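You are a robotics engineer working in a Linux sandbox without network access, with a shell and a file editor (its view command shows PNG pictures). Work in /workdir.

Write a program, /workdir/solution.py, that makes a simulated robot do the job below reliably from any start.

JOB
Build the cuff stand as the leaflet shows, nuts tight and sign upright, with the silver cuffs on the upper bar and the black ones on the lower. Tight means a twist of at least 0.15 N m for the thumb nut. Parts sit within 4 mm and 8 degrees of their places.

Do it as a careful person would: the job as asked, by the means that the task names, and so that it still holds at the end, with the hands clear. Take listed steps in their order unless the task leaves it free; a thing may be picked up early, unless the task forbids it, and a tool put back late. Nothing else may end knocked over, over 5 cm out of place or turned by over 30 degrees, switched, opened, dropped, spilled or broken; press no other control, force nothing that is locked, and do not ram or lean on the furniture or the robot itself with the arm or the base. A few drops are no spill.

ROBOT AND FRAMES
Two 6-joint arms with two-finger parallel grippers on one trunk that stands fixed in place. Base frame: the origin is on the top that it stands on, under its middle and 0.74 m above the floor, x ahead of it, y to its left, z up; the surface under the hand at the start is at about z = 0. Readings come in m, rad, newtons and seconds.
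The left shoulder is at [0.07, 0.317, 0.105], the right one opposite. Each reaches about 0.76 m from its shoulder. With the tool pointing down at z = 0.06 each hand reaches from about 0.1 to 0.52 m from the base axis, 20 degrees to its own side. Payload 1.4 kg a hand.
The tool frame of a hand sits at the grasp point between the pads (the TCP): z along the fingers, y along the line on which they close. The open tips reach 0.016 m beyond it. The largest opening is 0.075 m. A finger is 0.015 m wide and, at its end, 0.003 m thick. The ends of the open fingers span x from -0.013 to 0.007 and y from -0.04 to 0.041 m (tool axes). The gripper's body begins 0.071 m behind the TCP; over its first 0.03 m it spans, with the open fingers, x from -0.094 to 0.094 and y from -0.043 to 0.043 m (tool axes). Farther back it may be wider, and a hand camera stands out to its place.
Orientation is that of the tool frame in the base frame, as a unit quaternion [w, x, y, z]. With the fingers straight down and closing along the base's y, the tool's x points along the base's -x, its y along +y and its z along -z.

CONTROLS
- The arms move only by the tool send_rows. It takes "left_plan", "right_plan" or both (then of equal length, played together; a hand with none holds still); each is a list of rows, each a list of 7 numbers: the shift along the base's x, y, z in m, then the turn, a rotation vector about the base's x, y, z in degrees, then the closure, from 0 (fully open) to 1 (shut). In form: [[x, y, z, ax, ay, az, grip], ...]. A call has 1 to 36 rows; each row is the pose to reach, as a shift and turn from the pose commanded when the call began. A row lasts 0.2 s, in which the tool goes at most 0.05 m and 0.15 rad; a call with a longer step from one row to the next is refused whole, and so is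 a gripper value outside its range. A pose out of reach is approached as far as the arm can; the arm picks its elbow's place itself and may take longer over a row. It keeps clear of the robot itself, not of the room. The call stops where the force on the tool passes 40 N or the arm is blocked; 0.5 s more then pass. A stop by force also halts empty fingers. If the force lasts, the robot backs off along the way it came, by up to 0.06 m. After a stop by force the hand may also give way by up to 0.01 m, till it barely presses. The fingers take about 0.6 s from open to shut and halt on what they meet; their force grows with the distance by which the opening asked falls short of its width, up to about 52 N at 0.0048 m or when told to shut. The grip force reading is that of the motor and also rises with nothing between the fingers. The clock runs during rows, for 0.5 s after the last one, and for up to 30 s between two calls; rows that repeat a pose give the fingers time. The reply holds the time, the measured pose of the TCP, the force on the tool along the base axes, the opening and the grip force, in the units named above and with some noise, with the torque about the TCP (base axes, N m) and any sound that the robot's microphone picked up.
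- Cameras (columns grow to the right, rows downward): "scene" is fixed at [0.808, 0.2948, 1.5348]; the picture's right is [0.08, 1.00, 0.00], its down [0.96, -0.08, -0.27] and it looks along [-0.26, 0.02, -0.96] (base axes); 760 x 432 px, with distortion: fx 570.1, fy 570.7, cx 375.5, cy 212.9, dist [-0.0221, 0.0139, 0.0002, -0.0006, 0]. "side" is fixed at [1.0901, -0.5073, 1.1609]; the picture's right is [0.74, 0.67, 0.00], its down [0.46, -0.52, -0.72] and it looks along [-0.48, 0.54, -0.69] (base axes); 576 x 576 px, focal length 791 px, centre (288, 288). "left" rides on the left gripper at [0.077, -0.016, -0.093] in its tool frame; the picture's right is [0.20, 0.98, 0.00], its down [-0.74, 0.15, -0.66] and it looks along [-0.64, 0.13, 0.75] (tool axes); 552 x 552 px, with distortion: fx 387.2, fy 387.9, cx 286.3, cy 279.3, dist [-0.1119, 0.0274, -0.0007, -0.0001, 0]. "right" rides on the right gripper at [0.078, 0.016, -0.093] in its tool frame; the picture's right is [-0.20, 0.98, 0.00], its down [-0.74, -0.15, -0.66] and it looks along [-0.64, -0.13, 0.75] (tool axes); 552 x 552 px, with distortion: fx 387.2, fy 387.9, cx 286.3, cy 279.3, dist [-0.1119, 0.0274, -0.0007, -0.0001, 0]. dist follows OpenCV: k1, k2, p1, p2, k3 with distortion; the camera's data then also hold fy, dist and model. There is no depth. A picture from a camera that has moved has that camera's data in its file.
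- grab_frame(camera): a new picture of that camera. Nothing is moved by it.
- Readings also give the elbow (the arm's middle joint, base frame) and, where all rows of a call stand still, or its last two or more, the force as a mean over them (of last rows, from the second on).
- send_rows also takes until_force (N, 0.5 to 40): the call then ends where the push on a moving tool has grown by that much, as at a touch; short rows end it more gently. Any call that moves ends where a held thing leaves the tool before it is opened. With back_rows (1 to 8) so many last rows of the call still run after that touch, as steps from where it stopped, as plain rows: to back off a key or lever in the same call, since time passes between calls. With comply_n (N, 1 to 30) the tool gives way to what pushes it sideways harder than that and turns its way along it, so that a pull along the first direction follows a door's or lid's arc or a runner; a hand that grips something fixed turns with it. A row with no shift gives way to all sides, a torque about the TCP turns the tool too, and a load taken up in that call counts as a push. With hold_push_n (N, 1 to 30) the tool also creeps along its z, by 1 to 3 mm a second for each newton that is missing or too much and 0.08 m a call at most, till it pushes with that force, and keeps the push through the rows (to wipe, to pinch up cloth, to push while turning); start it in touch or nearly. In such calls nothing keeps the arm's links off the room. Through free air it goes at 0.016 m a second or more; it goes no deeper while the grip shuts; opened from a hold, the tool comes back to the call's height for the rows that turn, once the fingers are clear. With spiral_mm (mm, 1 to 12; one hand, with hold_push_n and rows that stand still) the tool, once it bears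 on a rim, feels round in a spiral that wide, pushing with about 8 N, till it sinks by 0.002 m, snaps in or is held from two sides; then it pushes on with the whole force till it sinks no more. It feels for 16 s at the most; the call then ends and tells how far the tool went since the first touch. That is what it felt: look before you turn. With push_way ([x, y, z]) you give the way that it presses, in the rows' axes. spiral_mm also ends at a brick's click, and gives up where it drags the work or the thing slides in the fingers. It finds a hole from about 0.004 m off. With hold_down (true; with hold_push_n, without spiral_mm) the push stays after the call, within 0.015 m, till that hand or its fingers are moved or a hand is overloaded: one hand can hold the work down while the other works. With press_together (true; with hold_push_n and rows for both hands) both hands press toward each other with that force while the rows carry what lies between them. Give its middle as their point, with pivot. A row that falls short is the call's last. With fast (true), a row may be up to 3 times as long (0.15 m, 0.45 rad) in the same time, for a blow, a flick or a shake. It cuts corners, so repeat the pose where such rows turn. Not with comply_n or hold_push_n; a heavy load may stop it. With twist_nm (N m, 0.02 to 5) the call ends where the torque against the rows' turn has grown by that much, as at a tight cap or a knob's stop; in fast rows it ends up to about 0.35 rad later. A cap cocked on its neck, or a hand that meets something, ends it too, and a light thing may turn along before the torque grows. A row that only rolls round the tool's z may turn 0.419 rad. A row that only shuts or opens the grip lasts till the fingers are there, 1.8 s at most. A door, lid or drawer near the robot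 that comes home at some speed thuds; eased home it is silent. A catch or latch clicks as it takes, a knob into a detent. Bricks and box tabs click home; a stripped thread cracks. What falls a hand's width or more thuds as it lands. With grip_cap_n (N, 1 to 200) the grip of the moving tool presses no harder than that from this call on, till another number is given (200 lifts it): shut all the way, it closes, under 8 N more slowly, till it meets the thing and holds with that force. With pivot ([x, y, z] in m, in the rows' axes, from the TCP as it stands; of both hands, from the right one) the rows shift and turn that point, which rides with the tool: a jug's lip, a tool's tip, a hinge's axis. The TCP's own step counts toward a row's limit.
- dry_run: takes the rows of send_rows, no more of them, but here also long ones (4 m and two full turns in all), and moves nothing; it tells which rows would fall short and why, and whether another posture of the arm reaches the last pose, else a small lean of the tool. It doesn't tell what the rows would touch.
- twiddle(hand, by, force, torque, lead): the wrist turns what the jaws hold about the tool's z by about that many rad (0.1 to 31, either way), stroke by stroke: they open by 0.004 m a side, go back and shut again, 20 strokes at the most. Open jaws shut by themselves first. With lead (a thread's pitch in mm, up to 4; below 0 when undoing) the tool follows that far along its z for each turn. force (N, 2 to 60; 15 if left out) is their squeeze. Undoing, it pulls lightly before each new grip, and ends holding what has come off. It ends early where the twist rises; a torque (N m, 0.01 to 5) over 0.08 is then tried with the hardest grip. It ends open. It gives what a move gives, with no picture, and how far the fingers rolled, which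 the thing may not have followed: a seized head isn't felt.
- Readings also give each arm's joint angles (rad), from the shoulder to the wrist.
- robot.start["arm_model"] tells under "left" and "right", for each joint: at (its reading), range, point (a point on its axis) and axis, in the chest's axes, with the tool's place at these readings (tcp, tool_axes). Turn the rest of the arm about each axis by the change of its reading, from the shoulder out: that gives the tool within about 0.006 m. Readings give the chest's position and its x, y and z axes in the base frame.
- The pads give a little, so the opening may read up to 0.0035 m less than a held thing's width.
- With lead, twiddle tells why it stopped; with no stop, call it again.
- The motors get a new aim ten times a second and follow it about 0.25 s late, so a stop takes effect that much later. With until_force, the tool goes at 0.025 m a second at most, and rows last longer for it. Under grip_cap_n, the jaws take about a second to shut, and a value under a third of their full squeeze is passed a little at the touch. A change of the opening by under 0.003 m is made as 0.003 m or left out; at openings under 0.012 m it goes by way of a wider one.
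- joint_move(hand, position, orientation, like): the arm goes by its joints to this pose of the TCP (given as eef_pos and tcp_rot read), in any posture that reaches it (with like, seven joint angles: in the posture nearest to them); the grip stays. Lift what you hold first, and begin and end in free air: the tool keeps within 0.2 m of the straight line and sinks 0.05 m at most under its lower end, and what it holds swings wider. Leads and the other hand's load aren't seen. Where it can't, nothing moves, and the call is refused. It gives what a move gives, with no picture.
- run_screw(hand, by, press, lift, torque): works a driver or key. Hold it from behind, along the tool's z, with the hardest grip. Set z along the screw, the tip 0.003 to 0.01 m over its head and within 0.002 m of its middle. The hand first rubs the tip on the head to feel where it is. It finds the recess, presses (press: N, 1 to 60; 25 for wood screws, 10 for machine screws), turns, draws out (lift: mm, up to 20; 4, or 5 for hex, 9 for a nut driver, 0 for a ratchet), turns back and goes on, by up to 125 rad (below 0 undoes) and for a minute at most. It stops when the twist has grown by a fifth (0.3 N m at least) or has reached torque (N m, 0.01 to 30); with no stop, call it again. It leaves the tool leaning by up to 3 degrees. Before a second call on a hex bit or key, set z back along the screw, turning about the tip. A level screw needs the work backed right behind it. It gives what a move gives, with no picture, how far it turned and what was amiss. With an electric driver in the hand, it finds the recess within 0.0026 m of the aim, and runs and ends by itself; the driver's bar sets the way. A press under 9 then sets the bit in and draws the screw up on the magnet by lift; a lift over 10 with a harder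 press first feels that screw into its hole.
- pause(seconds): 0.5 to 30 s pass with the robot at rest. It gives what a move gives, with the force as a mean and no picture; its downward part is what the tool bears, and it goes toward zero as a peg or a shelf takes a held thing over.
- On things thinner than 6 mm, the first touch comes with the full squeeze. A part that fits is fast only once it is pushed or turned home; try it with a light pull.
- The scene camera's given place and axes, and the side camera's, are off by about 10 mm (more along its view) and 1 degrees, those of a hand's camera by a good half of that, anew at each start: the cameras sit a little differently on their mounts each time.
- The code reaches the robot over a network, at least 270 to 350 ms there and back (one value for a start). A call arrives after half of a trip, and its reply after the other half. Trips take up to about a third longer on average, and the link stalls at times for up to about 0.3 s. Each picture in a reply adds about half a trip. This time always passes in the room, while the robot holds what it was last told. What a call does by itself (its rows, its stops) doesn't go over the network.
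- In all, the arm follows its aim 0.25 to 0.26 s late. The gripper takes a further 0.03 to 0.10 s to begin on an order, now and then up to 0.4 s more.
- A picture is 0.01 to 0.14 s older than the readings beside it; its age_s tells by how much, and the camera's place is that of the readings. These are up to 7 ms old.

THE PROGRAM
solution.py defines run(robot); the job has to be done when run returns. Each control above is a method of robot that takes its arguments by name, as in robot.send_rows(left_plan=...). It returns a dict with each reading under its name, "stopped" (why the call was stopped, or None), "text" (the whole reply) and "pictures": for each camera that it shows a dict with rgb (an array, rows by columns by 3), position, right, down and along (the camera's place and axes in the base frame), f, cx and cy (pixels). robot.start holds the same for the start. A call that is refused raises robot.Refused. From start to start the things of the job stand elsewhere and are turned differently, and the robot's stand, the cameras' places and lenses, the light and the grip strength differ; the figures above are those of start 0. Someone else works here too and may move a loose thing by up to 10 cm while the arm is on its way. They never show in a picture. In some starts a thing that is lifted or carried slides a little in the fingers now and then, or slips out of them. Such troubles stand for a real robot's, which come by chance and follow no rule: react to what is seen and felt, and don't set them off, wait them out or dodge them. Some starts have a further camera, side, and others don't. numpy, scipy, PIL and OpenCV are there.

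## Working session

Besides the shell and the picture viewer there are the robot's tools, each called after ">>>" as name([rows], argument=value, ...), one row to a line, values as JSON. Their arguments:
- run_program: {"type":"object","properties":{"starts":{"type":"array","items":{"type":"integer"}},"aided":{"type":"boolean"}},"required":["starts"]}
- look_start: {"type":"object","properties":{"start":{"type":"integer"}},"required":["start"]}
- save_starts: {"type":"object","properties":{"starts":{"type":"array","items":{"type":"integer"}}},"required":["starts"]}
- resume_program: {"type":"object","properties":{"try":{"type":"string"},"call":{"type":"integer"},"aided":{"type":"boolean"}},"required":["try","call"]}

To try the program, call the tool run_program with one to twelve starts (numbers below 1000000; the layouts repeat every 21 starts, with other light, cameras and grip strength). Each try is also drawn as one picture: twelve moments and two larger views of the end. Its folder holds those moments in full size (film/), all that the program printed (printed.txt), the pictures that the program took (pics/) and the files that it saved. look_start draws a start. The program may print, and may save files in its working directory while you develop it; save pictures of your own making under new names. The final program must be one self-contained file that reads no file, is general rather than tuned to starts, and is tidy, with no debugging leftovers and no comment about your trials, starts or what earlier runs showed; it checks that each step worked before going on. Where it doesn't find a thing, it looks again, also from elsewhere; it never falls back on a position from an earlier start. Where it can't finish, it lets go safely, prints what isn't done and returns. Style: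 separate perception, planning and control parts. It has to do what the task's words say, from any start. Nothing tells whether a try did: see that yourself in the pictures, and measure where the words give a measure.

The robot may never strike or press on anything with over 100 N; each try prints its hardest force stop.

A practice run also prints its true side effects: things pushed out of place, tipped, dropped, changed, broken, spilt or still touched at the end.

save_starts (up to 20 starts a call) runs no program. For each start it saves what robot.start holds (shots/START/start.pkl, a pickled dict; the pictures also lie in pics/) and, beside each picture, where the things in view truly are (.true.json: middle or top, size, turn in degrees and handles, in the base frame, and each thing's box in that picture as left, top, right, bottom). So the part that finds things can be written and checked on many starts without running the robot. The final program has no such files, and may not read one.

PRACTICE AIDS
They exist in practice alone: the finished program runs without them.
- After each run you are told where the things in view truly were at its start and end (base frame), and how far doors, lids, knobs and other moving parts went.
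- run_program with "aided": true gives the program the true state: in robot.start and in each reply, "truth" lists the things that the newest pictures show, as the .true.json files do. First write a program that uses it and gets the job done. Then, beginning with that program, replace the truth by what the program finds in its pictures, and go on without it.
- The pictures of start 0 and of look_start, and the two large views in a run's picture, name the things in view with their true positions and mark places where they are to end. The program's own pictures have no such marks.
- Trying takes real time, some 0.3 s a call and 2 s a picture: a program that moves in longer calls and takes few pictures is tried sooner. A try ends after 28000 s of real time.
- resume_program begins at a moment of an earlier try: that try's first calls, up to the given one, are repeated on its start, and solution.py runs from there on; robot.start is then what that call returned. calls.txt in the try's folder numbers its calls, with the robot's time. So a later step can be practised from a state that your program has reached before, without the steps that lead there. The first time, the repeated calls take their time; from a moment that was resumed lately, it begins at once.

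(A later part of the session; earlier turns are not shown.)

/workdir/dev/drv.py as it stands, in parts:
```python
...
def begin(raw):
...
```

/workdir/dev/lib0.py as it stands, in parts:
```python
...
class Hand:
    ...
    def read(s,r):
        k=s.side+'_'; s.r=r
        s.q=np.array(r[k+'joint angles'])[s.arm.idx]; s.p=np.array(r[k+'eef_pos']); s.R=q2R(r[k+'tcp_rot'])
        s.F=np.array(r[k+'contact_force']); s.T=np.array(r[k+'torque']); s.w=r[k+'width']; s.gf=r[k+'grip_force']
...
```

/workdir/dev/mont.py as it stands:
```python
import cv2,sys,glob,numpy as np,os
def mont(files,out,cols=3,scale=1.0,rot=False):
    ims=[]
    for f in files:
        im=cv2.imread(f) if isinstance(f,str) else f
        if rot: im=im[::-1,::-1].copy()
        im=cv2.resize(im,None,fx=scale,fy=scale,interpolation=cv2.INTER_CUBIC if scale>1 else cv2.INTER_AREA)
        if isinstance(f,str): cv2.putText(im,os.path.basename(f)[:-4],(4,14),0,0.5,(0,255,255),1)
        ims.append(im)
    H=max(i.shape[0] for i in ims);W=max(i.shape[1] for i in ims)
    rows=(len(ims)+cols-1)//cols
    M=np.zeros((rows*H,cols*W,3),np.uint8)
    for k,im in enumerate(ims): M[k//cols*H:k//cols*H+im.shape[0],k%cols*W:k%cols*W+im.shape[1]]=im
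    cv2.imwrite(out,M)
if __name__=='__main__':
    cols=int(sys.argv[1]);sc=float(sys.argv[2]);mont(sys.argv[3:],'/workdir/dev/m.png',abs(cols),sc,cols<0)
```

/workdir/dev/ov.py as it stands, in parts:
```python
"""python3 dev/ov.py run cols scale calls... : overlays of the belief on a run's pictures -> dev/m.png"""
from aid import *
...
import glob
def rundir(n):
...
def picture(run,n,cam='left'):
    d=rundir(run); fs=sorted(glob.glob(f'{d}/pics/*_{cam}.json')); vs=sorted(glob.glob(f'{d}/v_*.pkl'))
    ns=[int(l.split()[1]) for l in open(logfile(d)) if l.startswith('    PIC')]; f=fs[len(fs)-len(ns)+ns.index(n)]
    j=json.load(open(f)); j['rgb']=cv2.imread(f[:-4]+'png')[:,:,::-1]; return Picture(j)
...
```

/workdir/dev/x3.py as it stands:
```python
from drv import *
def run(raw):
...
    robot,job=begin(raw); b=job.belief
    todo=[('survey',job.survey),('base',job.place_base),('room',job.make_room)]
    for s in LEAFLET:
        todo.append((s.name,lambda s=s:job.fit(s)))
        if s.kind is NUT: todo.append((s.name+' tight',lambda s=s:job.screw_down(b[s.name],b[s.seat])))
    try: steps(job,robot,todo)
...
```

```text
start 6: the program ran to its end; ended at 333 s after 169 calls; force stops 0; side effects: none; picture: runs/032_start6/film.png
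truly, at the start (base frame, m): stand base middle [0.302, 0.299, 0.022], turned 90.0 degrees; short post middle [0.317, 0.528, 0.019], turned -75.0 degrees; velvet bar middle [0.174, 0.049, 0.028], turned 95.0 degrees; black polish cuff middle [0.503, 0.12, 0.04], turned -110.0 degrees; black polish cuff middle [0.492, -0.028, 0.04], turned -156.0 degrees; tall post middle [0.248, 0.57, 0.019], turned -16.0 degrees; velvet bar middle [0.364, -0.074, 0.032], turned 101.0 degrees; silver cuff middle [0.44, 0.446, 0.04], turned -88.0 degrees; silver cuff middle [0.409, 0.623, 0.04], turned -51.0 degrees; cream sign middle [0.457, 0.369, 0.037], turned 90.0 degrees; thumb nut middle [0.482, 0.056, 0.015], turned -101.0 degrees; thumb nut middle [0.438, 0.063, 0.015], turned 94.0 degrees; cuff stand leaflet middle [0.035, 0.686, 0.133], turned 97.0 degrees; boxed cuff middle [0.235, -0.345, 0.034], turned 180.0 degrees; boxed cuff middle [0.235, -0.44, 0.034], turned 180.0 degrees; sign holder middle [0.457, 0.369, 0.016], turned 90.0 degrees
truly, at the end (base frame, m): stand base middle [0.342, 0.234, 0.022], turned -61.0 degrees; short post middle [0.323, 0.223, 0.084], turned -60.0 degrees; velvet bar middle [0.174, 0.049, 0.028], turned 95.0 degrees; black polish cuff middle [0.503, 0.119, 0.04], turned -110.0 degrees; black polish cuff middle [0.492, -0.028, 0.04], turned -156.0 degrees; tall post middle [0.388, 0.259, 0.126], turned -61.0 degrees; velvet bar middle [0.324, 0.223, 0.118], turned 121.0 degrees; silver cuff middle [0.44, 0.446, 0.04], turned -88.0 degrees; silver cuff middle [0.409, 0.623, 0.04], turned -51.0 degrees; cream sign middle [0.287, 0.202, 0.048], turned -61.0 degrees; thumb nut middle [0.482, 0.056, 0.015], turned -101.0 degrees; thumb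 nut middle [0.438, 0.063, 0.015], turned 94.0 degrees; boxed cuff middle [0.235, -0.345, 0.034], turned 180.0 degrees; boxed cuff middle [0.235, -0.44, 0.034], turned 180.0 degrees; green work board middle [0.362, 0.299, 0.005], turned 90.0 degrees; sign holder middle [0.457, 0.369, 0.016], turned 90.0 degrees
3]
     > 8 rows t 318.0 trail [-1.  -0.4  2.7] [-0.2 -0.4 -0.2  0.4 -0.4  0. ] F [0.8, 1.1, 10.0] T [0.19, 0.25, 0.04] w 0.0459 52.1
home [ 0.01 -1.04 -0.33]
    PIC 162
      see short post True share 0.58 n 40 off [-0.4 -0.9 -0.4 -0.   0.5  0. ] sd [1.5 0.9 0.6 0.2 0.8 0.8]
      see bar True share 0.91 n 161 off [ 0.1  0.   0.   0.  -0.  -0. ] sd [0.4 0.2 0.2 0.2 0.1 0.1]
home [ 0.09  0.44 -0.16]
     > 2 rows t 320.8 trail [-0.3 -0.3  1.3] [-0.3 -0.4  0.2 -0.2 -0.6  0. ] F [0.6, 1.6, 5.6] T [0.07, 0.15, 0.01] w 0.0459 52.2
     > 2 rows t 322.1 trail [-0.6  0.1 -0.2] [-0.3 -0.2  0.3 -0.1 -0.4 -0.1] F [-1.3, -0.7, 1.9] T [0.03, 0.01, 0.01] w 0.0568 0.0
     > 5 rows t 324.0 trail [ 2.2 -0.7 -0.2] [-0.   0.2  0.1 -0.6 -0.2  0.1] F [-3.9, -2.4, -3.2] T [0.01, -0.05, 0.07] w 0.0568 0.1
    PIC 166
      see fingers None share 0.95 n 150 off [-0. -0. -0. -0.  0. -0.] 
      see base True share 0.94 n 91 off [-0.   1.   0.2 -0.  -0.  -0. ] sd [0.8 0.9 0.5 0.2 0.1 0.1]
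      see lower bar True share 0.93 n 223 off [ 0.1  0.2  0.5 -0.2  0.3  0.2] sd [1.8 1.5 1.5 2.  2.1 2.2]
fitted [ 0.09  0.17  0.43 -0.18  0.26  0.21]
     > 1 rows t 326.4 trail [ 2.2 -0.6 -0.1] [-0.1  0.2  0.  -0.6 -0.2  0.1] F [-1.5, -0.3, -0.9] T [0.03, -0.07, 0.02] w 0.0568 0.1
== CHECKPOINT lower bar call 167 t 326.4
==== STEP upper bar
direct inf
detour 2.4895999042431836
     > 18 rows t 332.0 trail [ 0.7  0.9 -0.2] [-0.3 -0.   0.   0.1 -0.3 -0.3] F [1.9, -0.5, 2.2] T [0.04, 0.05, -0.02] w 0.0598 0.1
    PIC 169
      see fingers None share 0.97 n 150 off [-0.  0.  0. -0.  0. -0.] 
      see bar False share 0.50 n 257 off [-1.6 -0.8  0.7 -0.1  0.5 -0.3] sd [1.2 1.  0.7 0.3 0.3 0.3]
Traceback (most recent call last):
  File "/workdir/dev/x3.py", line 8, in run
    try: steps(job,robot,todo)
         ~~~~~^^^^^^^^^^^^^^^^
  File "/workdir/dev/drv.py", line 56, in steps
    print('==== STEP',name,flush=True); f(); job.done.append(name); save(job,robot,name)
                                        ~^^
  File "/workdir/dev/x3.py", line 6, in <lambda>
    todo.append((s.name,lambda s=s:job.fit(s)))
                                   ~~~~~~~^^^
  File "/workdir/src/i_job.py", line 75, in fit
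    way = self.fetch(step)
  File "/workdir/src/i_job.py", line 63, in fetch
    self.take(other, detour.grasp)
    ~~~~~~~~~^^^^^^^^^^^^^^^^^^^^^
  File "/workdir/src/h_skills.py", line 51, in take
    raise Trouble(f'the {body.name} is not where it was')
a_geometry.Trouble: the bar is not where it was

start 7: the program ran to its end; ended at 398 s after 205 calls; force stops 0; side effects: none; picture: runs/032_start7/film.png
truly, at the start (base frame, m): stand base middle [0.256, 0.388, 0.022], turned -77.0 degrees; short post middle [0.26, 0.629, 0.019], turned -73.0 degrees; velvet bar middle [0.174, 0.138, 0.032], turned -94.0 degrees; black polish cuff middle [0.366, 0.172, 0.04], turned 23.0 degrees; black polish cuff middle [0.389, -0.006, 0.04], turned 153.0 degrees; tall post middle [0.19, 0.671, 0.019], turned -15.0 degrees; velvet bar middle [0.29, 0.13, 0.032], turned 90.0 degrees; silver cuff middle [0.469, 0.607, 0.04], turned 21.0 degrees; silver cuff middle [0.366, 0.669, 0.04], turned 99.0 degrees; cream sign middle [0.4, 0.47, 0.037], turned 90.0 degrees; thumb nut middle [0.484, 0.301, 0.011], turned -5.0 degrees; thumb nut middle [0.3, 0.558, 0.015], turned 23.0 degrees; cuff stand leaflet middle [-0.009, 0.648, 0.133], turned 87.0 degrees; boxed cuff middle [0.185, -0.295, 0.034], turned 180.0 degrees; green work board middle [0.305, 0.4, 0.005], turned 90.0 degrees; boxed cuff middle [0.185, -0.39, 0.034], turned 180.0 degrees
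truly, at the end (base frame, m): stand base middle [0.338, 0.346, 0.022], turned -32.0 degrees; short post middle [0.326, 0.327, 0.084], turned -32.0 degrees; velvet bar middle [0.365, 0.391, 0.203], turned -32.0 degrees; black polish cuff middle [0.366, 0.172, 0.04], turned 23.0 degrees; black polish cuff middle [0.389, -0.006, 0.04], turned 153.0 degrees; tall post middle [0.365, 0.39, 0.126], turned -31.0 degrees; velvet bar middle [0.327, 0.327, 0.118], turned 149.0 degrees; silver cuff middle [0.469, 0.607, 0.04], turned 21.0 degrees; silver cuff middle [0.366, 0.669, 0.04], turned 99.0 degrees; cream sign middle [0.304, 0.293, 0.048], turned -32.0 degrees; thumb nut middle [0.361, 0.598, 0.015], turned 4.0 degrees; thumb nut middle [0.3, 0.558, 0.015], turned 23.0 degrees; boxed cuff middle [0.185, -0.295, 0.034], turned 180.0 degrees; boxed cuff middle [0.185, -0.39, 0.034], turned 180.0 degrees; sign holder middle [0.401, 0.47, 0.016], turned 90.0 degrees; green work board middle [0.305, 0.4, 0.005], turned 90.0 degrees
  0.7 -0.4  0.2  0.2] F [-0.9, -3.8, -3.8] T [0.05, 0.02, 0.07] w 0.0566 0.0
    PIC 203
      see fingers None share 0.90 n 150 off [ 0.1 -0.1 -0.1 -0.  -0.  -0. ] 
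      see upper bar True share 0.77 n 254 off [-5.5 -0.7  0.4  0.3 -1.3 -0.3] sd [3.6 1.7 1.6 2.  2.3 2.3]
fitted [-1.03 -0.2   0.46  0.19  0.02 -0.93]
     > 1 rows t 393.6 trail [-1.  -1.7 -0.4] [ 0.3 -0.6  0.6 -0.4  0.2  0.2] F [-0.6, -2.5, -2.5] T [0.03, 0.01, -0.01] w 0.0566 0.1
== CHECKPOINT upper bar call 204 t 393.6
==== STEP lower nut
direct 0.9465399270103888
     > 19 rows t 398.2 trail [  46.8 -165.3  199.1] [ 27.4 -33.   -5.9  -1.5   2.4  46.2] F [0.9, 0.2, 0.0] T [-0.07, -0.01, 0.0] w 0.0437 0.1 stopped in row 4 (left hand): the held thing left the tool; the commanded pose is now the measured one
Traceback (most recent call last):
  File "/workdir/dev/x3.py", line 8, in run
    try: steps(job,robot,todo)
         ~~~~~^^^^^^^^^^^^^^^^
  File "/workdir/dev/drv.py", line 56, in steps
    print('==== STEP',name,flush=True); f(); job.done.append(name); save(job,robot,name)
                                        ~^^
  File "/workdir/dev/x3.py", line 6, in <lambda>
    todo.append((s.name,lambda s=s:job.fit(s)))
                                   ~~~~~~~^^^
  File "/workdir/src/i_job.py", line 75, in fit
    way = self.fetch(step)
  File "/workdir/src/i_job.py", line 69, in fetch
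    self.take(body, plan.grasp)
    ~~~~~~~~~^^^^^^^^^^^^^^^^^^
  File "/workdir/src/h_skills.py", line 49, in take
    self.travel(hand.posture_for(belief.where(body) @ grasp.T @ shift(z=-BACK_OFF)), grasp.opening)
    ~~~~~~~~~~~^^^^^^^^^^^^^^^^^^^^^^^^^^^^^^^^^^^^^^^^^^^^^^^^^^^^^^^^^^^^^^^^^^^^^^^^^^^^^^^^^^^^
  File "/workdir/src/h_skills.py", line 29, in travel
    self.hand.follow(self.planner.route(self.hand.posture, posture, widest, self.held_balls()), opening=opening)
    ~~~~~~~~~~~~~~~~^^^^^^^^^^^^^^^^^^^^^^^^^^^^^^^^^^^^^^^^^^^^^^^^^^^^^^^^^^^^^^^^^^^^^^^^^^^^^^^^^^^^^^^^^^^^
  File "/workdir/src/g_control.py", line 86, in follow
    self.play(np.vstack([self.paced(pair, pace) for pair in zip(corners, corners[1:])]), opening)
    ~~~~~~~~~^^^^^^^^^^^^^^^^^^^^^^^^^^^^^^^^^^^^^^^^^^^^^^^^^^^^^^^^^^^^^^^^^^^^^^^^^^^^^^^^^^^^
  File "/workdir/src/g_control.py", line 67, in play
    raise Trouble(f"the arm was stopped ({reply['stopped'] or 'out of reach'})")
a_geometry.Trouble: the arm was stopped (stopped in row 4 (left hand): the held thing left the tool; the commanded pose is now the measured one)

start 8: the program ran to its end; ended at 315 s after 174 calls; force stops 0; side effects: cs tall post is still touched; picture: runs/032_start8/film.png
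truly, at the start (base frame, m): stand base middle [0.271, 0.291, 0.022], turned -178.0 degrees; short post middle [0.31, 0.579, 0.019], turned -67.0 degrees; velvet bar middle [0.25, 0.08, 0.032], turned 90.0 degrees; black polish cuff middle [0.537, 0.175, 0.038], turned -135.0 degrees; black polish cuff middle [0.478, 0.008, 0.04], turned -45.0 degrees; tall post middle [0.24, 0.621, 0.019], turned -8.0 degrees; velvet bar middle [0.34, 0.08, 0.032], turned 90.0 degrees; silver cuff middle [0.41, 0.553, 0.04], turned 19.0 degrees; silver cuff middle [0.404, 0.676, 0.04], turned 88.0 degrees; cream sign middle [0.45, 0.42, 0.037], turned 90.0 degrees; thumb nut middle [0.509, 0.422, 0.015], turned -47.0 degrees; thumb nut middle [0.511, 0.524, 0.015], turned -102.0 degrees; cuff stand leaflet middle [0.023, 0.632, 0.133], turned 92.0 degrees; boxed cuff middle [0.235, -0.345, 0.034], turned 180.0 degrees; boxed cuff middle [0.235, -0.44, 0.034], turned 180.0 degrees; green work board middle [0.355, 0.35, 0.005], turned 90.0 degrees
truly, at the end (base frame, m): stand base middle [0.297, 0.367, 0.022], turned -111.0 degrees; short post middle [0.277, 0.375, 0.084], turned 69.0 degrees; velvet bar middle [0.25, 0.08, 0.032], turned 90.0 degrees; black polish cuff middle [0.537, 0.175, 0.038], turned -135.0 degrees; black polish cuff middle [0.478, 0.008, 0.04], turned -45.0 degrees; tall post middle [0.345, 0.342, 0.152], turned 67.0 degrees; velvet bar middle [0.34, 0.08, 0.032], turned 90.0 degrees; silver cuff middle [0.41, 0.553, 0.04], turned 19.0 degrees; silver cuff middle [0.404, 0.676, 0.04], turned 88.0 degrees; cream sign middle [0.238, 0.39, 0.048], turned 69.0 degrees; thumb nut middle [0.509, 0.422, 0.015], turned -47.0 degrees; thumb nut middle [0.511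, 0.524, 0.015], turned -102.0 degrees; green work board middle [0.355, 0.35, 0.005], turned 90.0 degrees; sign holder middle [0.45, 0.42, 0.016], turned 89.0 degrees; boxed cuff middle [0.235, -0.345, 0.034], turned 180.0 degrees; boxed cuff middle [0.235, -0.44, 0.034], turned 180.0 degrees
0.4  0.3 -0.4 -0.1 -0.4] F [2.6, -3.3, -0.5] T [0.04, -0.05, 0.03] w 0.0191 58.7
     > 2 rows t 301.9 trail [-0.9  0.3  0.3] [-0.1 -0.1 -0.1  0.4 -0.3  0.1] F [-2.5, 1.4, -1.0] T [0.09, -0.04, 0.02] w 0.0191 58.7
     > 2 rows t 303.2 trail [ 0.  -1.3 -1.5] [ 0.2  0.5 -0.3  0.6 -0.1  0.8] F [-1.1, 1.7, -0.1] T [0.0, 0.05, 0.01] w 0.0191 58.8
     > 2 rows t 304.4 trail [ 0.8 -0.3 -1. ] [-0.   0.3 -0.1 -0.1 -0.1  0.1] F [1.1, -1.9, -0.7] T [-0.05, 0.0, 0.02] w 0.0191 58.7
    PIC 168
      see base True share 0.99 n 57 off [-0.1 -0.7 -0.1 -0.   0.   0. ] sd [0.5 0.8 0.4 0.2 0.1 0.1]
      see tall True share 0.90 n 173 off [ 0.   0.  -0.  -0.1  0.   0.1] sd [0.2 0.8 0.3 0.4 0.2 0.5]
near -3 0 [ 0.42  1.94 -0.74]
     > 4 rows t 307.4 trail [ 0.6 -0.1  4.1] [ 0.1 -0.1 -0.7  0.8  0.2 -0.2] F [0.0, -5.8, 8.8] T [-0.53, 0.3, 0.04] w 0.0191 59.3
entered [-6.38  0.44  4.09]
     > 3 rows t 308.8 trail [ 1.2  0.2 -0.6] [-0.1  0.2  0.  -0.5  0.1 -0.1] F [-3.0, 2.6, -3.5] T [-0.03, 0.0, -0.04] w 0.0191 59.0
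     > 3 rows t 310.3 trail [-0.1  0.5  0.2] [-0.2 -0.2  0.1 -0.2 -0.2 -0.2] F [-2.6, 4.1, -1.6] T [-0.02, 0.01, 0.0] w 0.0191 58.6
    PIC 172
      see base True share 0.97 n 58 off [ 0.3  0.3 -0.2 -0.  -0.  -0.2] sd [0.5 0.8 0.4 0.2 0.1 0.1]
      see tall True share 0.90 n 173 off [-0.1 -0.  -0.  -0.1  0.1  0.1] sd [0.2 0.8 0.3 0.4 0.2 0.5]
near 3 0 [-0.4   0.05  0.49]
     > 4 rows t 313.4 trail [0.7 1.3 4.2] [ 0.  -0.6  0.1 -0.4  0.9 -0.8] F [1.7, -3.6, 4.9] T [-0.2, 0.17, 0.0] w 0.0191 58.8
entered [3.48 0.42 4.34]
     > 3 rows t 314.8 trail [0.3 1.8 0.8] [-0.1 -0.8  0.9 -1.6  0.6 -1.2] F [-0.4, -0.6, -4.1] T [0.09, -0.1, 0.02] w 0.0191 59.1
Traceback (most recent call last):
  File "/workdir/dev/x3.py", line 8, in run
    try: steps(job,robot,todo)
         ~~~~~^^^^^^^^^^^^^^^^
  File "/workdir/dev/drv.py", line 56, in steps
    print('==== STEP',name,flush=True); f(); job.done.append(name); save(job,robot,name)
                                        ~^^
  File "/workdir/dev/x3.py", line 6, in <lambda>
    todo.append((s.name,lambda s=s:job.fit(s)))
                                   ~~~~~~~^^^
  File "/workdir/src/i_job.py", line 77, in fit
    (self.slide_on if isinstance(step.kind, Cuff) else self.insert)(seat, way)
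    ~~~~~~~~~~~~~~~~~~~~~~~~~~~~~~~~~~~~~~~~~~~~~~~~~~~~~~~~~~~~~~~^^^^^^^^^^^
  File "/workdir/src/h_skills.py", line 166, in insert
    raise Trouble(f'the {self.held.name} does not go in')
a_geometry.Trouble: the tall does not go in

start 10: the program ran to its end; ended at 990 s after 413 calls; force stops 0; side effects: none; picture: runs/032_start10/film.png
truly, at the start (base frame, m): stand base middle [0.249, 0.336, 0.022], turned 90.0 degrees; short post middle [0.266, 0.564, 0.019], turned -71.0 degrees; velvet bar middle [0.203, 0.066, 0.032], turned 90.0 degrees; black polish cuff middle [0.412, 0.152, 0.04], turned -179.0 degrees; black polish cuff middle [0.294, 0.188, 0.04], turned -78.0 degrees; tall post middle [0.196, 0.607, 0.019], turned -15.0 degrees; velvet bar middle [0.276, -0.021, 0.032], turned 97.0 degrees; silver cuff middle [0.407, 0.613, 0.04], turned -89.0 degrees; silver cuff middle [0.439, 0.726, 0.04], turned 50.0 degrees; cream sign middle [0.405, 0.405, 0.037], turned 90.0 degrees; thumb nut middle [0.392, 0.074, 0.015], turned -179.0 degrees; thumb nut middle [0.302, 0.483, 0.015], turned -17.0 degrees; sign holder middle [0.405, 0.405, 0.016], turned 90.0 degrees; green work board middle [0.309, 0.335, 0.005], turned 90.0 degrees; boxed cuff middle [0.185, -0.345, 0.034], turned 180.0 degrees; boxed cuff middle [0.185, -0.44, 0.034], turned 180.0 degrees
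truly, at the end (base frame, m): stand base middle [0.34, 0.309, 0.022], turned -40.0 degrees; short post middle [0.326, 0.292, 0.084], turned -41.0 degrees; velvet bar middle [0.373, 0.348, 0.203], turned 139.0 degrees; black polish cuff middle [0.285, 0.328, 0.113], turned 138.0 degrees; black polish cuff middle [0.368, 0.254, 0.113], turned -42.0 degrees; tall post middle [0.374, 0.348, 0.126], turned -41.0 degrees; velvet bar middle [0.326, 0.291, 0.118], turned 138.0 degrees; silver cuff middle [0.416, 0.312, 0.198], turned 139.0 degrees; silver cuff middle [0.332, 0.384, 0.198], turned -41.0 degrees; cream sign middle [0.299, 0.259, 0.047], turned -40.0 degrees; thumb nut middle [0.326, 0.292, 0.147], turned -129.0 degrees; thumb nut middle [0.374, 0.348, 0.232], turned -1.0 degrees; green work board middle [0.31, 0.335, 0.005], turned 90.0 degrees; sign holder middle [0.407, 0.405, 0.016], turned 90.0 degrees; boxed cuff middle [0.185, -0.345, 0.034], turned 180.0 degrees; boxed cuff middle [0.185, -0.44, 0.034], turned 180.0 degrees
off [-0.7  1.   0.  -0.   0.1  0.2] sd [0.7 0.8 0.6 0.1 0.1 0.2]
      see lower bar True share 0.71 n 105 off [ 0.2  0.   0.2 -0.1 -0.   0. ] sd [0.6 0.6 0.4 0.4 0.3 0.3]
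      see black True share 0.69 n 158 off [ 0.5  0.1  0.1  0.3 -0.   0.1] sd [0.7 0.4 0.5 0.7 0.6 0.7]
off [ 0.73  0.22 -0.35] [ 0.23  0.29 -0.18]
     > 6 rows t 974.9 trail [-1.2 -0.6  0.4] [ 0.1 -0.2 -0.1  0.4 -0.   0.1] F [-2.4, 3.0, -2.5] T [0.02, 0.06, -0.08] w 0.0647 20.6
     > 2 rows t 976.2 trail [-0.5  0.6  0.6] [-0.2  0.  -0.2  0.2  0.   0.1] F [-1.8, 0.8, -1.3] T [-0.03, 0.07, -0.03] w 0.0647 21.0
    PIC 405
      see base True share 0.86 n 186 off [-0.5  1.2  0.3  0.1  0.   0.2] sd [0.8 0.8 0.6 0.1 0.1 0.2]
      see lower bar True share 0.77 n 67 off [ 0.  -0.  -0.1 -0.   0.1 -0. ] sd [0.6 0.3 0.4 0.3 0.2 0.2]
      see black True share 0.70 n 125 off [ 0.3 -0.1  0.2  0.   0.1 -0. ] sd [0.6 0.4 0.5 0.6 0.5 0.6]
off [-0.12  0.58  0.33] [0.13 0.13 0.13]
     > 5 rows t 979.7 trail [ 0.7 -0.5  0.8] [ 0.3  0.3 -0.3  0.1  0.3  0.2] F [-3.1, 2.8, -3.2] T [-0.04, 0.03, -0.09] w 0.0647 20.3
     > 2 rows t 981.0 trail [-0.3  1.5  0.2] [-0.1 -0.2  0.2 -0.1  0.5  0.3] F [2.5, -1.2, 1.9] T [0.04, 0.04, -0.01] w 0.0647 20.5
    PIC 408
      see base True share 0.91 n 200 off [ 0.   0.5  0.2  0.1 -0.   0. ] sd [0.8 0.7 0.5 0.1 0.2 0.2]
      see lower bar True share 0.79 n 156 off [ 0.3  0.   0.  -0.1  0.3  0.1] sd [0.5 0.3 0.3 0.3 0.2 0.2]
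      see black True share 0.61 n 99 off [-0.   0.1  0.3  0.  -0.1 -0.1] sd [0.6 0.4 0.4 0.6 0.5 0.6]
off [-0.96  1.58  0.07] [-0.35  0.18  0.34]
     > 4 rows t 984.0 trail [0.  2.2 0.4] [-0.5 -0.3  0.2 -0.3  0.1 -0.1] F [0.4, -1.1, 1.6] T [0.01, 0.06, 0.05] w 0.0647 20.8
     > 2 rows t 985.3 trail [ 0.2  1.4 -0.2] [-0.2 -0.2  0.2 -0.3  0.2  0.1] F [1.8, 0.0, 0.8] T [-0.02, 0.03, 0.02] w 0.0747 0.1
     > 5 rows t 987.2 trail [1.2 0.2 0.6] [-0.  -0.  -0.  -0.3  0.1 -0. ] F [0.0, 1.9, -3.8] T [-0.07, -0.07, -0.09] w 0.0747 0.0
    PIC 412
      see fingers None share 0.89 n 150 off [-0.1 -0.   0.1  0.  -0.   0. ] 
      see base True share 0.87 n 198 off [ 0.6 -0.1  0.4  0.  -0.  -0.1] sd [0.8 0.7 0.5 0.1 0.2 0.1]
      see second black cuff True share 0.77 n 106 off [-0.5 -0.4 -0.8 -0.1 -1.  -0.9] sd [1.5 1.5 1.5 2.  2.  2. ]
fitted [-0.38 -0.31 -0.58 -0.04 -0.63 -0.57]
     > 1 rows t 989.5 trail [1.3 0.1 0.8] [-0.  -0.  -0.1 -0.2  0.1 -0.1] F [-0.5, 0.9, -2.2] T [-0.04, 0.0, -0.05] w 0.0747 0.2
== CHECKPOINT second black cuff call 413 t 989.5

start 11: the program ran to its end; ended at 389 s after 196 calls; force stops 0; side effects: cs bar0 is still touched; cs bar0 does not stay where it was left; picture: runs/032_start11/film.png
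truly, at the start (base frame, m): stand base middle [0.306, 0.435, 0.022], turned -1.0 degrees; short post middle [0.31, 0.629, 0.019], turned -74.0 degrees; velvet bar middle [0.195, 0.142, 0.032], turned 103.0 degrees; black polish cuff middle [0.516, 0.181, 0.04], turned 106.0 degrees; black polish cuff middle [0.43, -0.001, 0.04], turned 0.0 degrees; tall post middle [0.24, 0.671, 0.019], turned -22.0 degrees; velvet bar middle [0.346, 0.205, 0.032], turned 87.0 degrees; silver cuff middle [0.467, 0.567, 0.04], turned 149.0 degrees; silver cuff middle [0.421, 0.783, 0.04], turned 60.0 degrees; cream sign middle [0.45, 0.47, 0.037], turned 90.0 degrees; thumb nut middle [0.437, 0.216, 0.015], turned 147.0 degrees; thumb nut middle [0.404, 0.263, 0.015], turned 22.0 degrees; green work board middle [0.355, 0.4, 0.005], turned 90.0 degrees; boxed cuff middle [0.235, -0.295, 0.034], turned 180.0 degrees; sign holder middle [0.45, 0.47, 0.016], turned 90.0 degrees
truly, at the end (base frame, m): stand base middle [0.3, 0.456, 0.022], turned -1.0 degrees; short post middle [0.3, 0.435, 0.084], turned 89.0 degrees; velvet bar middle [0.323, 0.515, 0.237], turned 179.0 degrees; black polish cuff middle [0.516, 0.181, 0.04], turned 106.0 degrees; black polish cuff middle [0.43, -0.001, 0.04], turned -1.0 degrees; tall post middle [0.31, 0.513, 0.127], turned 89.0 degrees; velvet bar middle [0.3, 0.435, 0.118], turned 179.0 degrees; silver cuff middle [0.467, 0.567, 0.04], turned 149.0 degrees; silver cuff middle [0.421, 0.783, 0.04], turned 60.0 degrees; cream sign middle [0.3, 0.392, 0.048], turned -1.0 degrees; thumb nut middle [0.437, 0.216, 0.015], turned 147.0 degrees; thumb nut middle [0.404, 0.263, 0.015], turned 22.0 degrees; boxed cuff middle [0.235, -0.295, 0.034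], turned 180.0 degrees; sign holder middle [0.45, 0.47, 0.016], turned 90.0 degrees; green work board middle [0.355, 0.4, 0.005], turned 90.0 degrees; cuff stand leaflet middle [0.019, 0.655, 0.133], turned 99.0 degrees
.4] F [-0.5, 1.0, -4.8] T [-0.03, -0.08, -0.08] w 0.0458 51.1
    PIC 188
      see bar True share 0.93 n 183 off [ 0.1  0.  -0.   0.1  0.1  0.1] sd [1.  0.5 0.8 1.  0.5 1. ]
     > 20 rows t 377.8 trail [0.9 1.9 2. ] [ 0.2  0.4 -1.   0.1  0.6  0.5] F [-1.6, -3.9, -7.3] T [0.05, 0.03, 0.06] w 0.0458 50.4
    PIC 190
      see tall post False share 0.00 n 0 off [0. 0. 0. 0. 0. 0.] sd [1.3 1.9 0.8 0.5 0.3 0.9]
      see bar True share 0.88 n 182 off [-0.  -0.   0.  -0.1  0.   0. ] sd [0.7 0.2 0.3 0.4 0.2 0.2]
     > 3 rows t 380.9 trail [-0.4  0.1 -0.1] [ 0.2  0.2 -0.4  0.3  0.6  0.5] F [2.4, 3.1, 3.5] T [-0.02, 0.08, 0.02] w 0.0458 50.8
     > 2 rows t 382.2 trail [ 0.5 -0.4 -0.6] [ 0.2 -0.   0.1 -0.2  0.2  0.5] F [1.2, 0.6, 1.1] T [-0.01, 0.1, 0.07] w 0.0458 50.6
    PIC 193
      see tall post False share 0.00 n 0 off [0. 0. 0. 0. 0. 0.] sd [1.3 1.9 0.8 0.5 0.3 0.9]
      see bar True share 0.84 n 182 off [-0.1  0.   0.  -0.  -0.  -0. ] sd [0.6 0.2 0.2 0.3 0.1 0.1]
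near 0 0 [ 0.99  0.38 -0.79]
     > 4 rows t 385.6 trail [ 0.2 -0.4 -0.2] [ 0.1  0.1 -0.1  0.1  0.1  0.2] F [2.0, 4.0, 3.5] T [-0.05, 0.05, 0.01] w 0.0458 52.0
entered [ 0.15 -0.4  -0.21]
     > 8 rows t 388.1 trail [16.7  3.8 27.1] [-0.2 -1.4 -0.7 -5.6 -4.8  1.1] F [-5.9, -1.6, 21.2] T [-0.23, 0.1, 0.14] w 0.0458 51.4
home [21.81  6.35 21.93]
    PIC 196
      see tall post False share 0.00 n 0 off [0. 0. 0. 0. 0. 0.] sd [1.2 1.8 0.8 0.5 0.3 0.9]
      see bar False share 0.14 n 196 off [-0.1 -0.8  0.   0.  -0.  -0.1] sd [0.6 0.2 0.2 0.3 0.1 0.1]
Traceback (most recent call last):
  File "/workdir/dev/x3.py", line 8, in run
    try: steps(job,robot,todo)
         ~~~~~^^^^^^^^^^^^^^^^
  File "/workdir/dev/drv.py", line 56, in steps
    print('==== STEP',name,flush=True); f(); job.done.append(name); save(job,robot,name)
                                        ~^^
  File "/workdir/dev/x3.py", line 6, in <lambda>
    todo.append((s.name,lambda s=s:job.fit(s)))
                                   ~~~~~~~^^^
  File "/workdir/src/i_job.py", line 77, in fit
    (self.slide_on if isinstance(step.kind, Cuff) else self.insert)(seat, way)
    ~~~~~~~~~~~~~~~~~~~~~~~~~~~~~~~~~~~~~~~~~~~~~~~~~~~~~~~~~~~~~~~^^^^^^^^^^^
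  File "/workdir/src/h_skills.py", line 160, in insert
    self.check_hold(seat)
    ~~~~~~~~~~~~~~~^^^^^^
  File "/workdir/src/h_skills.py", line 80, in check_hold
    raise Trouble(f'the {self.held.name} does not show in the fingers')
a_geometry.Trouble: the bar does not show in the fingers

start 14: the program ran to its end; ended at 395 s after 195 calls; force stops 0; side effects: none; picture: runs/032_start14/film.png
truly, at the start (base frame, m): stand base middle [0.349, 0.398, 0.022], turned 90.0 degrees; short post middle [0.363, 0.627, 0.019], turned -74.0 degrees; velvet bar middle [0.197, 0.164, 0.027], turned 64.0 degrees; black polish cuff middle [0.525, 0.372, 0.04], turned -14.0 degrees; black polish cuff middle [0.483, 0.121, 0.04], turned 128.0 degrees; tall post middle [0.293, 0.669, 0.019], turned -21.0 degrees; velvet bar middle [0.395, 0.128, 0.032], turned 90.0 degrees; silver cuff middle [0.559, 0.626, 0.04], turned 45.0 degrees; silver cuff middle [0.405, 0.775, 0.04], turned -13.0 degrees; cream sign middle [0.504, 0.469, 0.037], turned 90.0 degrees; thumb nut middle [0.517, 0.02, 0.015], turned -177.0 degrees; thumb nut middle [0.572, 0.212, 0.015], turned 148.0 degrees; cuff stand leaflet middle [0.07, 0.625, 0.133], turned 92.0 degrees; boxed cuff middle [0.285, -0.295, 0.034], turned 180.0 degrees; boxed cuff middle [0.285, -0.39, 0.034], turned 180.0 degrees; green work board middle [0.409, 0.398, 0.005], turned 90.0 degrees
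truly, at the end (base frame, m): stand base middle [0.366, 0.375, 0.022], turned -24.0 degrees; short post middle [0.357, 0.355, 0.084], turned 66.0 degrees; velvet bar middle [0.199, 0.163, 0.027], turned 64.0 degrees; black polish cuff middle [0.486, 0.192, 0.04], turned -82.0 degrees; black polish cuff middle [0.483, 0.121, 0.04], turned 128.0 degrees; tall post middle [0.388, 0.422, 0.126], turned -26.0 degrees; velvet bar middle [0.357, 0.355, 0.118], turned 156.0 degrees; silver cuff middle [0.559, 0.626, 0.04], turned 45.0 degrees; silver cuff middle [0.405, 0.775, 0.04], turned -13.0 degrees; cream sign middle [0.34, 0.316, 0.047], turned -24.0 degrees; thumb nut middle [0.517, 0.02, 0.015], turned -177.0 degrees; thumb nut middle [0.572, 0.212, 0.015], turned 148.0 degrees; boxed cuff middle [0.285, -0.295, 0.034], turned 180.0 degrees; boxed cuff middle [0.285, -0.39, 0.034], turned 180.0 degrees; green work board middle [0.409, 0.398, 0.005], turned 90.0 degrees; sign holder middle [0.505, 0.469, 0.016], turned 90.0 degrees
tered [-0.43  0.25  1.48]
     > 8 rows t 379.4 trail [ 0.1 -0.6  2.8] [ 0.3 -0.1 -0.6  0.6  0.3  0. ] F [3.4, 1.1, 6.1] T [0.01, 0.13, 0.0] w 0.0459 44.7
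home [ 0.32 -0.46 -0.17]
    PIC 188
      see short post True share 0.68 n 42 off [ 0.2 -0.7  0.1  0.1  0.  -0. ] sd [0.9 1.5 0.6 0.6 0.3 1.6]
      see bar True share 0.88 n 174 off [0.5 0.  0.1 0.  0.  0. ] sd [0.5 0.2 0.2 0.3 0.1 0.1]
home [ 0.73 -0.43 -0.4 ]
     > 2 rows t 382.6 trail [ 0.3 -0.2  0.9] [ 0.2  0.  -0.2  0.2  0.2 -0.1] F [2.2, 1.3, 4.0] T [0.06, 0.12, 0.0] w 0.0459 45.6
     > 2 rows t 383.8 trail [-0.  -0.4 -0.2] [ 0.1 -0.1  0.1 -0.1 -0.  -0.2] F [-1.3, -0.5, -1.0] T [0.05, 0.02, 0.02] w 0.0567 0.1
     > 5 rows t 385.8 trail [ 0.5  0.  -2. ] [ 0.2 -0.1  0.5 -0.7  0.4  0.3] F [0.7, -0.9, -2.7] T [0.09, -0.01, 0.08] w 0.0567 0.1
    PIC 192
      see fingers None share 0.93 n 150 off [ 0.  -0.  -0.1 -0.  -0.   0. ] 
      see base True share 0.94 n 111 off [-0.2  0.6  0.4  0.  -0.   0.1] sd [0.8 0.9 0.5 0.1 0.1 0.2]
      see lower bar True share 0.90 n 240 off [-0.9  0.3  0.2 -0.3 -0.2 -0.1] sd [1.6 1.6 1.5 2.1 2.  2.6]
fitted [-0.6   0.32  0.1  -0.25 -0.24 -0.08]
     > 1 rows t 388.2 trail [ 0.1  0.1 -1.2] [ 0.2 -0.2  0.4 -0.5  0.4  0.3] F [0.9, -0.2, -1.6] T [0.05, -0.01, 0.02] w 0.0567 0.0
== CHECKPOINT lower bar call 193 t 388.2
==== STEP upper bar
direct 1.873272027850165
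     > 24 rows t 394.5 trail [-0.7  1.1  1.5] [-0.1  0.1 -0.4  0.7  0.2  0.1] F [3.4, 0.5, 1.7] T [0.09, 0.08, 0.03] w 0.0659 0.0
    PIC 195
      see fingers None share 0.96 n 150 off [-0. -0.  0.  0. -0.  0.] 
      see bar False share 0.33 n 290 off [ 0.  -1.6  0.4 -0.2  0.1 -0.2] sd [0.7 0.9 0.6 0.3 0.3 0.2]
Traceback (most recent call last):
  File "/workdir/dev/x3.py", line 8, in run
    try: steps(job,robot,todo)
         ~~~~~^^^^^^^^^^^^^^^^
  File "/workdir/dev/drv.py", line 56, in steps
    print('==== STEP',name,flush=True); f(); job.done.append(name); save(job,robot,name)
                                        ~^^
  File "/workdir/dev/x3.py", line 6, in <lambda>
    todo.append((s.name,lambda s=s:job.fit(s)))
                                   ~~~~~~~^^^
  File "/workdir/src/i_job.py", line 75, in fit
    way = self.fetch(step)
  File "/workdir/src/i_job.py", line 69, in fetch
    self.take(body, plan.grasp)
    ~~~~~~~~~^^^^^^^^^^^^^^^^^^
  File "/workdir/src/h_skills.py", line 51, in take
    raise Trouble(f'the {body.name} is not where it was')
a_geometry.Trouble: the bar is not where it was

start 16: the program ran to its end; ended at 57 s after 23 calls; force stops 0; side effects: none; picture: runs/032_start16/film.png
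truly, at the start (base frame, m): stand base middle [0.272, 0.316, 0.022], turned -8.0 degrees; short post middle [0.322, 0.582, 0.019], turned -66.0 degrees; velvet bar middle [0.258, 0.084, 0.032], turned 90.0 degrees; black polish cuff middle [0.504, 0.135, 0.04], turned -179.0 degrees; black polish cuff middle [0.427, 0.101, 0.04], turned -115.0 degrees; tall post middle [0.252, 0.625, 0.019], turned -7.0 degrees; velvet bar middle [0.348, 0.083, 0.032], turned 90.0 degrees; silver cuff middle [0.509, 0.567, 0.04], turned 156.0 degrees; silver cuff middle [0.491, 0.687, 0.04], turned 69.0 degrees; cream sign middle [0.46, 0.422, 0.037], turned 90.0 degrees; thumb nut middle [0.52, 0.005, 0.015], turned -87.0 degrees; thumb nut middle [0.5, 0.208, 0.015], turned 16.0 degrees; green work board middle [0.365, 0.353, 0.005], turned 90.0 degrees; sign holder middle [0.46, 0.422, 0.016], turned 90.0 degrees; boxed cuff middle [0.235, -0.345, 0.034], turned 180.0 degrees; boxed cuff middle [0.235, -0.44, 0.034], turned 180.0 degrees
truly, at the end (base frame, m): stand base middle [0.272, 0.316, 0.022], turned -8.0 degrees; short post middle [0.322, 0.582, 0.019], turned -66.0 degrees; velvet bar middle [0.258, 0.084, 0.032], turned 90.0 degrees; black polish cuff middle [0.504, 0.135, 0.04], turned -179.0 degrees; black polish cuff middle [0.427, 0.101, 0.04], turned -115.0 degrees; tall post middle [0.252, 0.625, 0.019], turned -7.0 degrees; velvet bar middle [0.348, 0.083, 0.032], turned 90.0 degrees; silver cuff middle [0.509, 0.567, 0.04], turned 156.0 degrees; silver cuff middle [0.491, 0.687, 0.04], turned 69.0 degrees; cream sign middle [0.46, 0.422, 0.037], turned 90.0 degrees; thumb nut middle [0.52, 0.005, 0.015], turned -87.0 degrees; thumb nut middle [0.5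, 0.208, 0.015], turned 16.0 degrees; green work board middle [0.365, 0.353, 0.005], turned 90.0 degrees; boxed cuff middle [0.235, -0.345, 0.034], turned 180.0 degrees; sign holder middle [0.46, 0.422, 0.016], turned 90.0 degrees; boxed cuff middle [0.235, -0.44, 0.034], turned 180.0 degrees
are 0.79 n 150 off [-0. -0. -0.  0.  0. -0.] 
      see base True share 0.98 n 107 off [-1.2 -0.3 -0.4 -0.1  0.3 -0. ] sd [1.8 1.5 1.1 0.3 0.3 0.2]
      see bar True share 0.92 n 310 off [-0.3  0.7  0.8 -0.1  0.  -0.5] sd [3.2 3.4 0.9 0.3 0.3 2. ]
     > 4 rows t 38.3 trail [1.  0.4 0.3] [-0.2  0.2 -0.3  0.2  0.   0. ] F [0.9, 0.0, 0.8] T [0.04, -0.08, 0.02] w 0.0751 0.1
    PIC 21
      see fingers None share 0.94 n 150 off [-0. -0. -0. -0. -0. -0.] 
      see base True share 0.96 n 142 off [ 0.3  0.2  0.1  0.   0.1 -0.1] sd [1.2 1.1 0.8 0.2 0.2 0.2]
      see bar True share 0.90 n 370 off [-0.1  0.6  0.8  0.   0.  -0.6] sd [3.2 3.3 0.8 0.3 0.3 2. ]
     > 1 rows t 40.6 trail [0.9 0.7 0.6] [-0.2  0.1 -0.3  0.3  0.  -0. ] F [2.5, -2.1, 1.7] T [0.01, -0.02, -0.02] w 0.0751 0.0
== CHECKPOINT survey call 22 t 40.6
==== STEP base
     > 15 rows t 56.7 trail [1.5 2.  4. ] [-0.4  1.  -1.4  0.9  0.2  0.4] F [2.4, -0.1, 2.7] T [-0.02, 0.09, 0.1] w 0.069 0.0 left hand out of reach, approached as far as the arm can: row 15 (row 15: the arm would meet the robot's body; short by 0.003 m and 0.0 rad)
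Traceback (most recent call last):
  File "/workdir/dev/x3.py", line 8, in run
    try: steps(job,robot,todo)
         ~~~~~^^^^^^^^^^^^^^^^
  File "/workdir/dev/drv.py", line 56, in steps
    print('==== STEP',name,flush=True); f(); job.done.append(name); save(job,robot,name)
                                        ~^^
  File "/workdir/src/i_job.py", line 28, in place_base
    self.carry_base(plan)
    ~~~~~~~~~~~~~~~^^^^^^
  File "/workdir/src/h_skills.py", line 105, in carry_base
    self.travel(hand.posture_for(shift(z=0.03) @ base.T @ plan.grasp.T), plan.grasp.opening)
    ~~~~~~~~~~~^^^^^^^^^^^^^^^^^^^^^^^^^^^^^^^^^^^^^^^^^^^^^^^^^^^^^^^^^^^^^^^^^^^^^^^^^^^^^
  File "/workdir/src/h_skills.py", line 29, in travel
    self.hand.follow(self.planner.route(self.hand.posture, posture, widest, self.held_balls()), opening=opening)
    ~~~~~~~~~~~~~~~~^^^^^^^^^^^^^^^^^^^^^^^^^^^^^^^^^^^^^^^^^^^^^^^^^^^^^^^^^^^^^^^^^^^^^^^^^^^^^^^^^^^^^^^^^^^^
  File "/workdir/src/g_control.py", line 86, in follow
    self.play(np.vstack([self.paced(pair, pace) for pair in zip(corners, corners[1:])]), opening)
    ~~~~~~~~~^^^^^^^^^^^^^^^^^^^^^^^^^^^^^^^^^^^^^^^^^^^^^^^^^^^^^^^^^^^^^^^^^^^^^^^^^^^^^^^^^^^^
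  File "/workdir/src/g_control.py", line 67, in play
    raise Trouble(f"the arm was stopped ({reply['stopped'] or 'out of reach'})")
a_geometry.Trouble: the arm was stopped (out of reach)
```

```bash
cd /workdir
python3 - <<'E'
import re
s=open('dev/x3.py').read()
s=s.replace("""    robot,job=begin(raw); b=job.belief
""","""    out=sys.stdout; sys.stdout=open('log.txt','w',buffering=1)
    robot,job=begin(raw); b=job.belief
""").replace("except Trouble: traceback.print_exc(file=sys.stdout)","except Trouble as e: traceback.print_exc(file=sys.stdout); print('TROUBLE',e,'after',job.done[-1:],file=out)")
open('dev/x3.py','w').write(s)
s=open('dev/ov.py').read()
s=s.replace("def rundir(n): return glob.glob('/workdir/runs/%03d_*'%int(n))[0]","""def rundir(n):
    n,_,s=str(n).partition('_'); return glob.glob('/workdir/runs/%03d_start%s'%(int(n),s or '*'))[0]
def logfile(d): return f'{d}/log.txt' if os.path.exists(f'{d}/log.txt') else f'{d}/printed.txt'""").replace("open(f'{d}/printed.txt') if l","open(logfile(d)) if l")
open('dev/ov.py','w').write(s)
E
for s in 0 16; do grep -h "robot's body" runs/032_start$s/printed.txt | cut -c1-120; done; ls runs/032_start0 | head -30; grep -n "fitted\|STEP\|near\|entered\|home\|sunk\|aside" runs/032_start8/printed.txt | cut -c1-100
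```

```text
     > 4 rows t 62.7 trail [-0.8 -0.   6.1] [ 0.  -0.3 -1.3  1.7  0.1  0. ] F [-1.8, -0.3, 1.1] T [0.04, 0.02, 0.06] w 0
     > 15 rows t 56.7 trail [1.5 2.  4. ] [-0.4  1.  -1.4  0.9  0.2  0.4] F [2.4, -0.1, 2.7] T [-0.02, 0.09, 0.1] w 0.06
calls.txt
ck_0022.pkl
film
film.png
pics
printed.txt
solution.py
v_003.pkl
v_005.pkl
v_007.pkl
v_009.pkl
v_011.pkl
v_013.pkl
v_015.pkl
v_017.pkl
v_019.pkl
v_021.pkl
v_024.pkl
1:==== STEP survey
52:==== STEP base
63:sunk 0.007170501406580342
75:==== STEP room
78:==== STEP sign
101:near 0 0 [ 0.04  0.08 -0.59]
103:entered [-0.86 -0.88  0.52]
105:home [-0.16 -0.42 -0.55]
109:home [-0.68 -0.06 -0.08]
116:fitted [-0.3   0.17  0.44  0.07  0.24 -0.31]
119:==== STEP short post
167:near 0 0 [ 0.93  0.74 -0.33]
169:entered [ 0.09 -0.43  2.97]
171:home [-0.76 -0.92  0.86]
175:home [-0.31  0.34  0.17]
183:fitted [-0.04  0.07  0.09 -0.52 -0.38 -0.43]
186:==== STEP tall post
233:near 0 0 [0.29 1.01 0.62]
235:entered [-4.05  1.27  3.99]
242:near -1 0 [0.1  0.22 0.32]
244:entered [-2.26 -1.07  2.19]
246:home [-4.3  -1.58  2.48]
250:home [-4.63 -0.61  3.52]
257:near 1 0 [-0.35 -0.43  0.58]
259:entered [-0.64  0.05  4.3 ]
268:near 0 0.8 [0.67 0.42 0.23]
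270:entered [-1.55 -0.99  3.96]
277:near 0 -0.8 [-0.93 -0.05  0.53]
279:entered [-1.51  0.62  4.18]
288:near -2 0 [0.51 0.1  0.29]
290:entered [-5.58  0.52  3.95]
297:near 2 0 [-0.14  0.62  0.36]
299:entered [ 1.4  -1.17  4.16]
308:near -3 0 [ 0.42  1.94 -0.74]
310:entered [-6.38  0.44  4.09]
316:near 3 0 [-0.4   0.05  0.49]
318:entered [3.48 0.42 4.34]
325:    print('==== STEP',name,flush=True); f(); job.done.append(name); save(job,robot,name)
```

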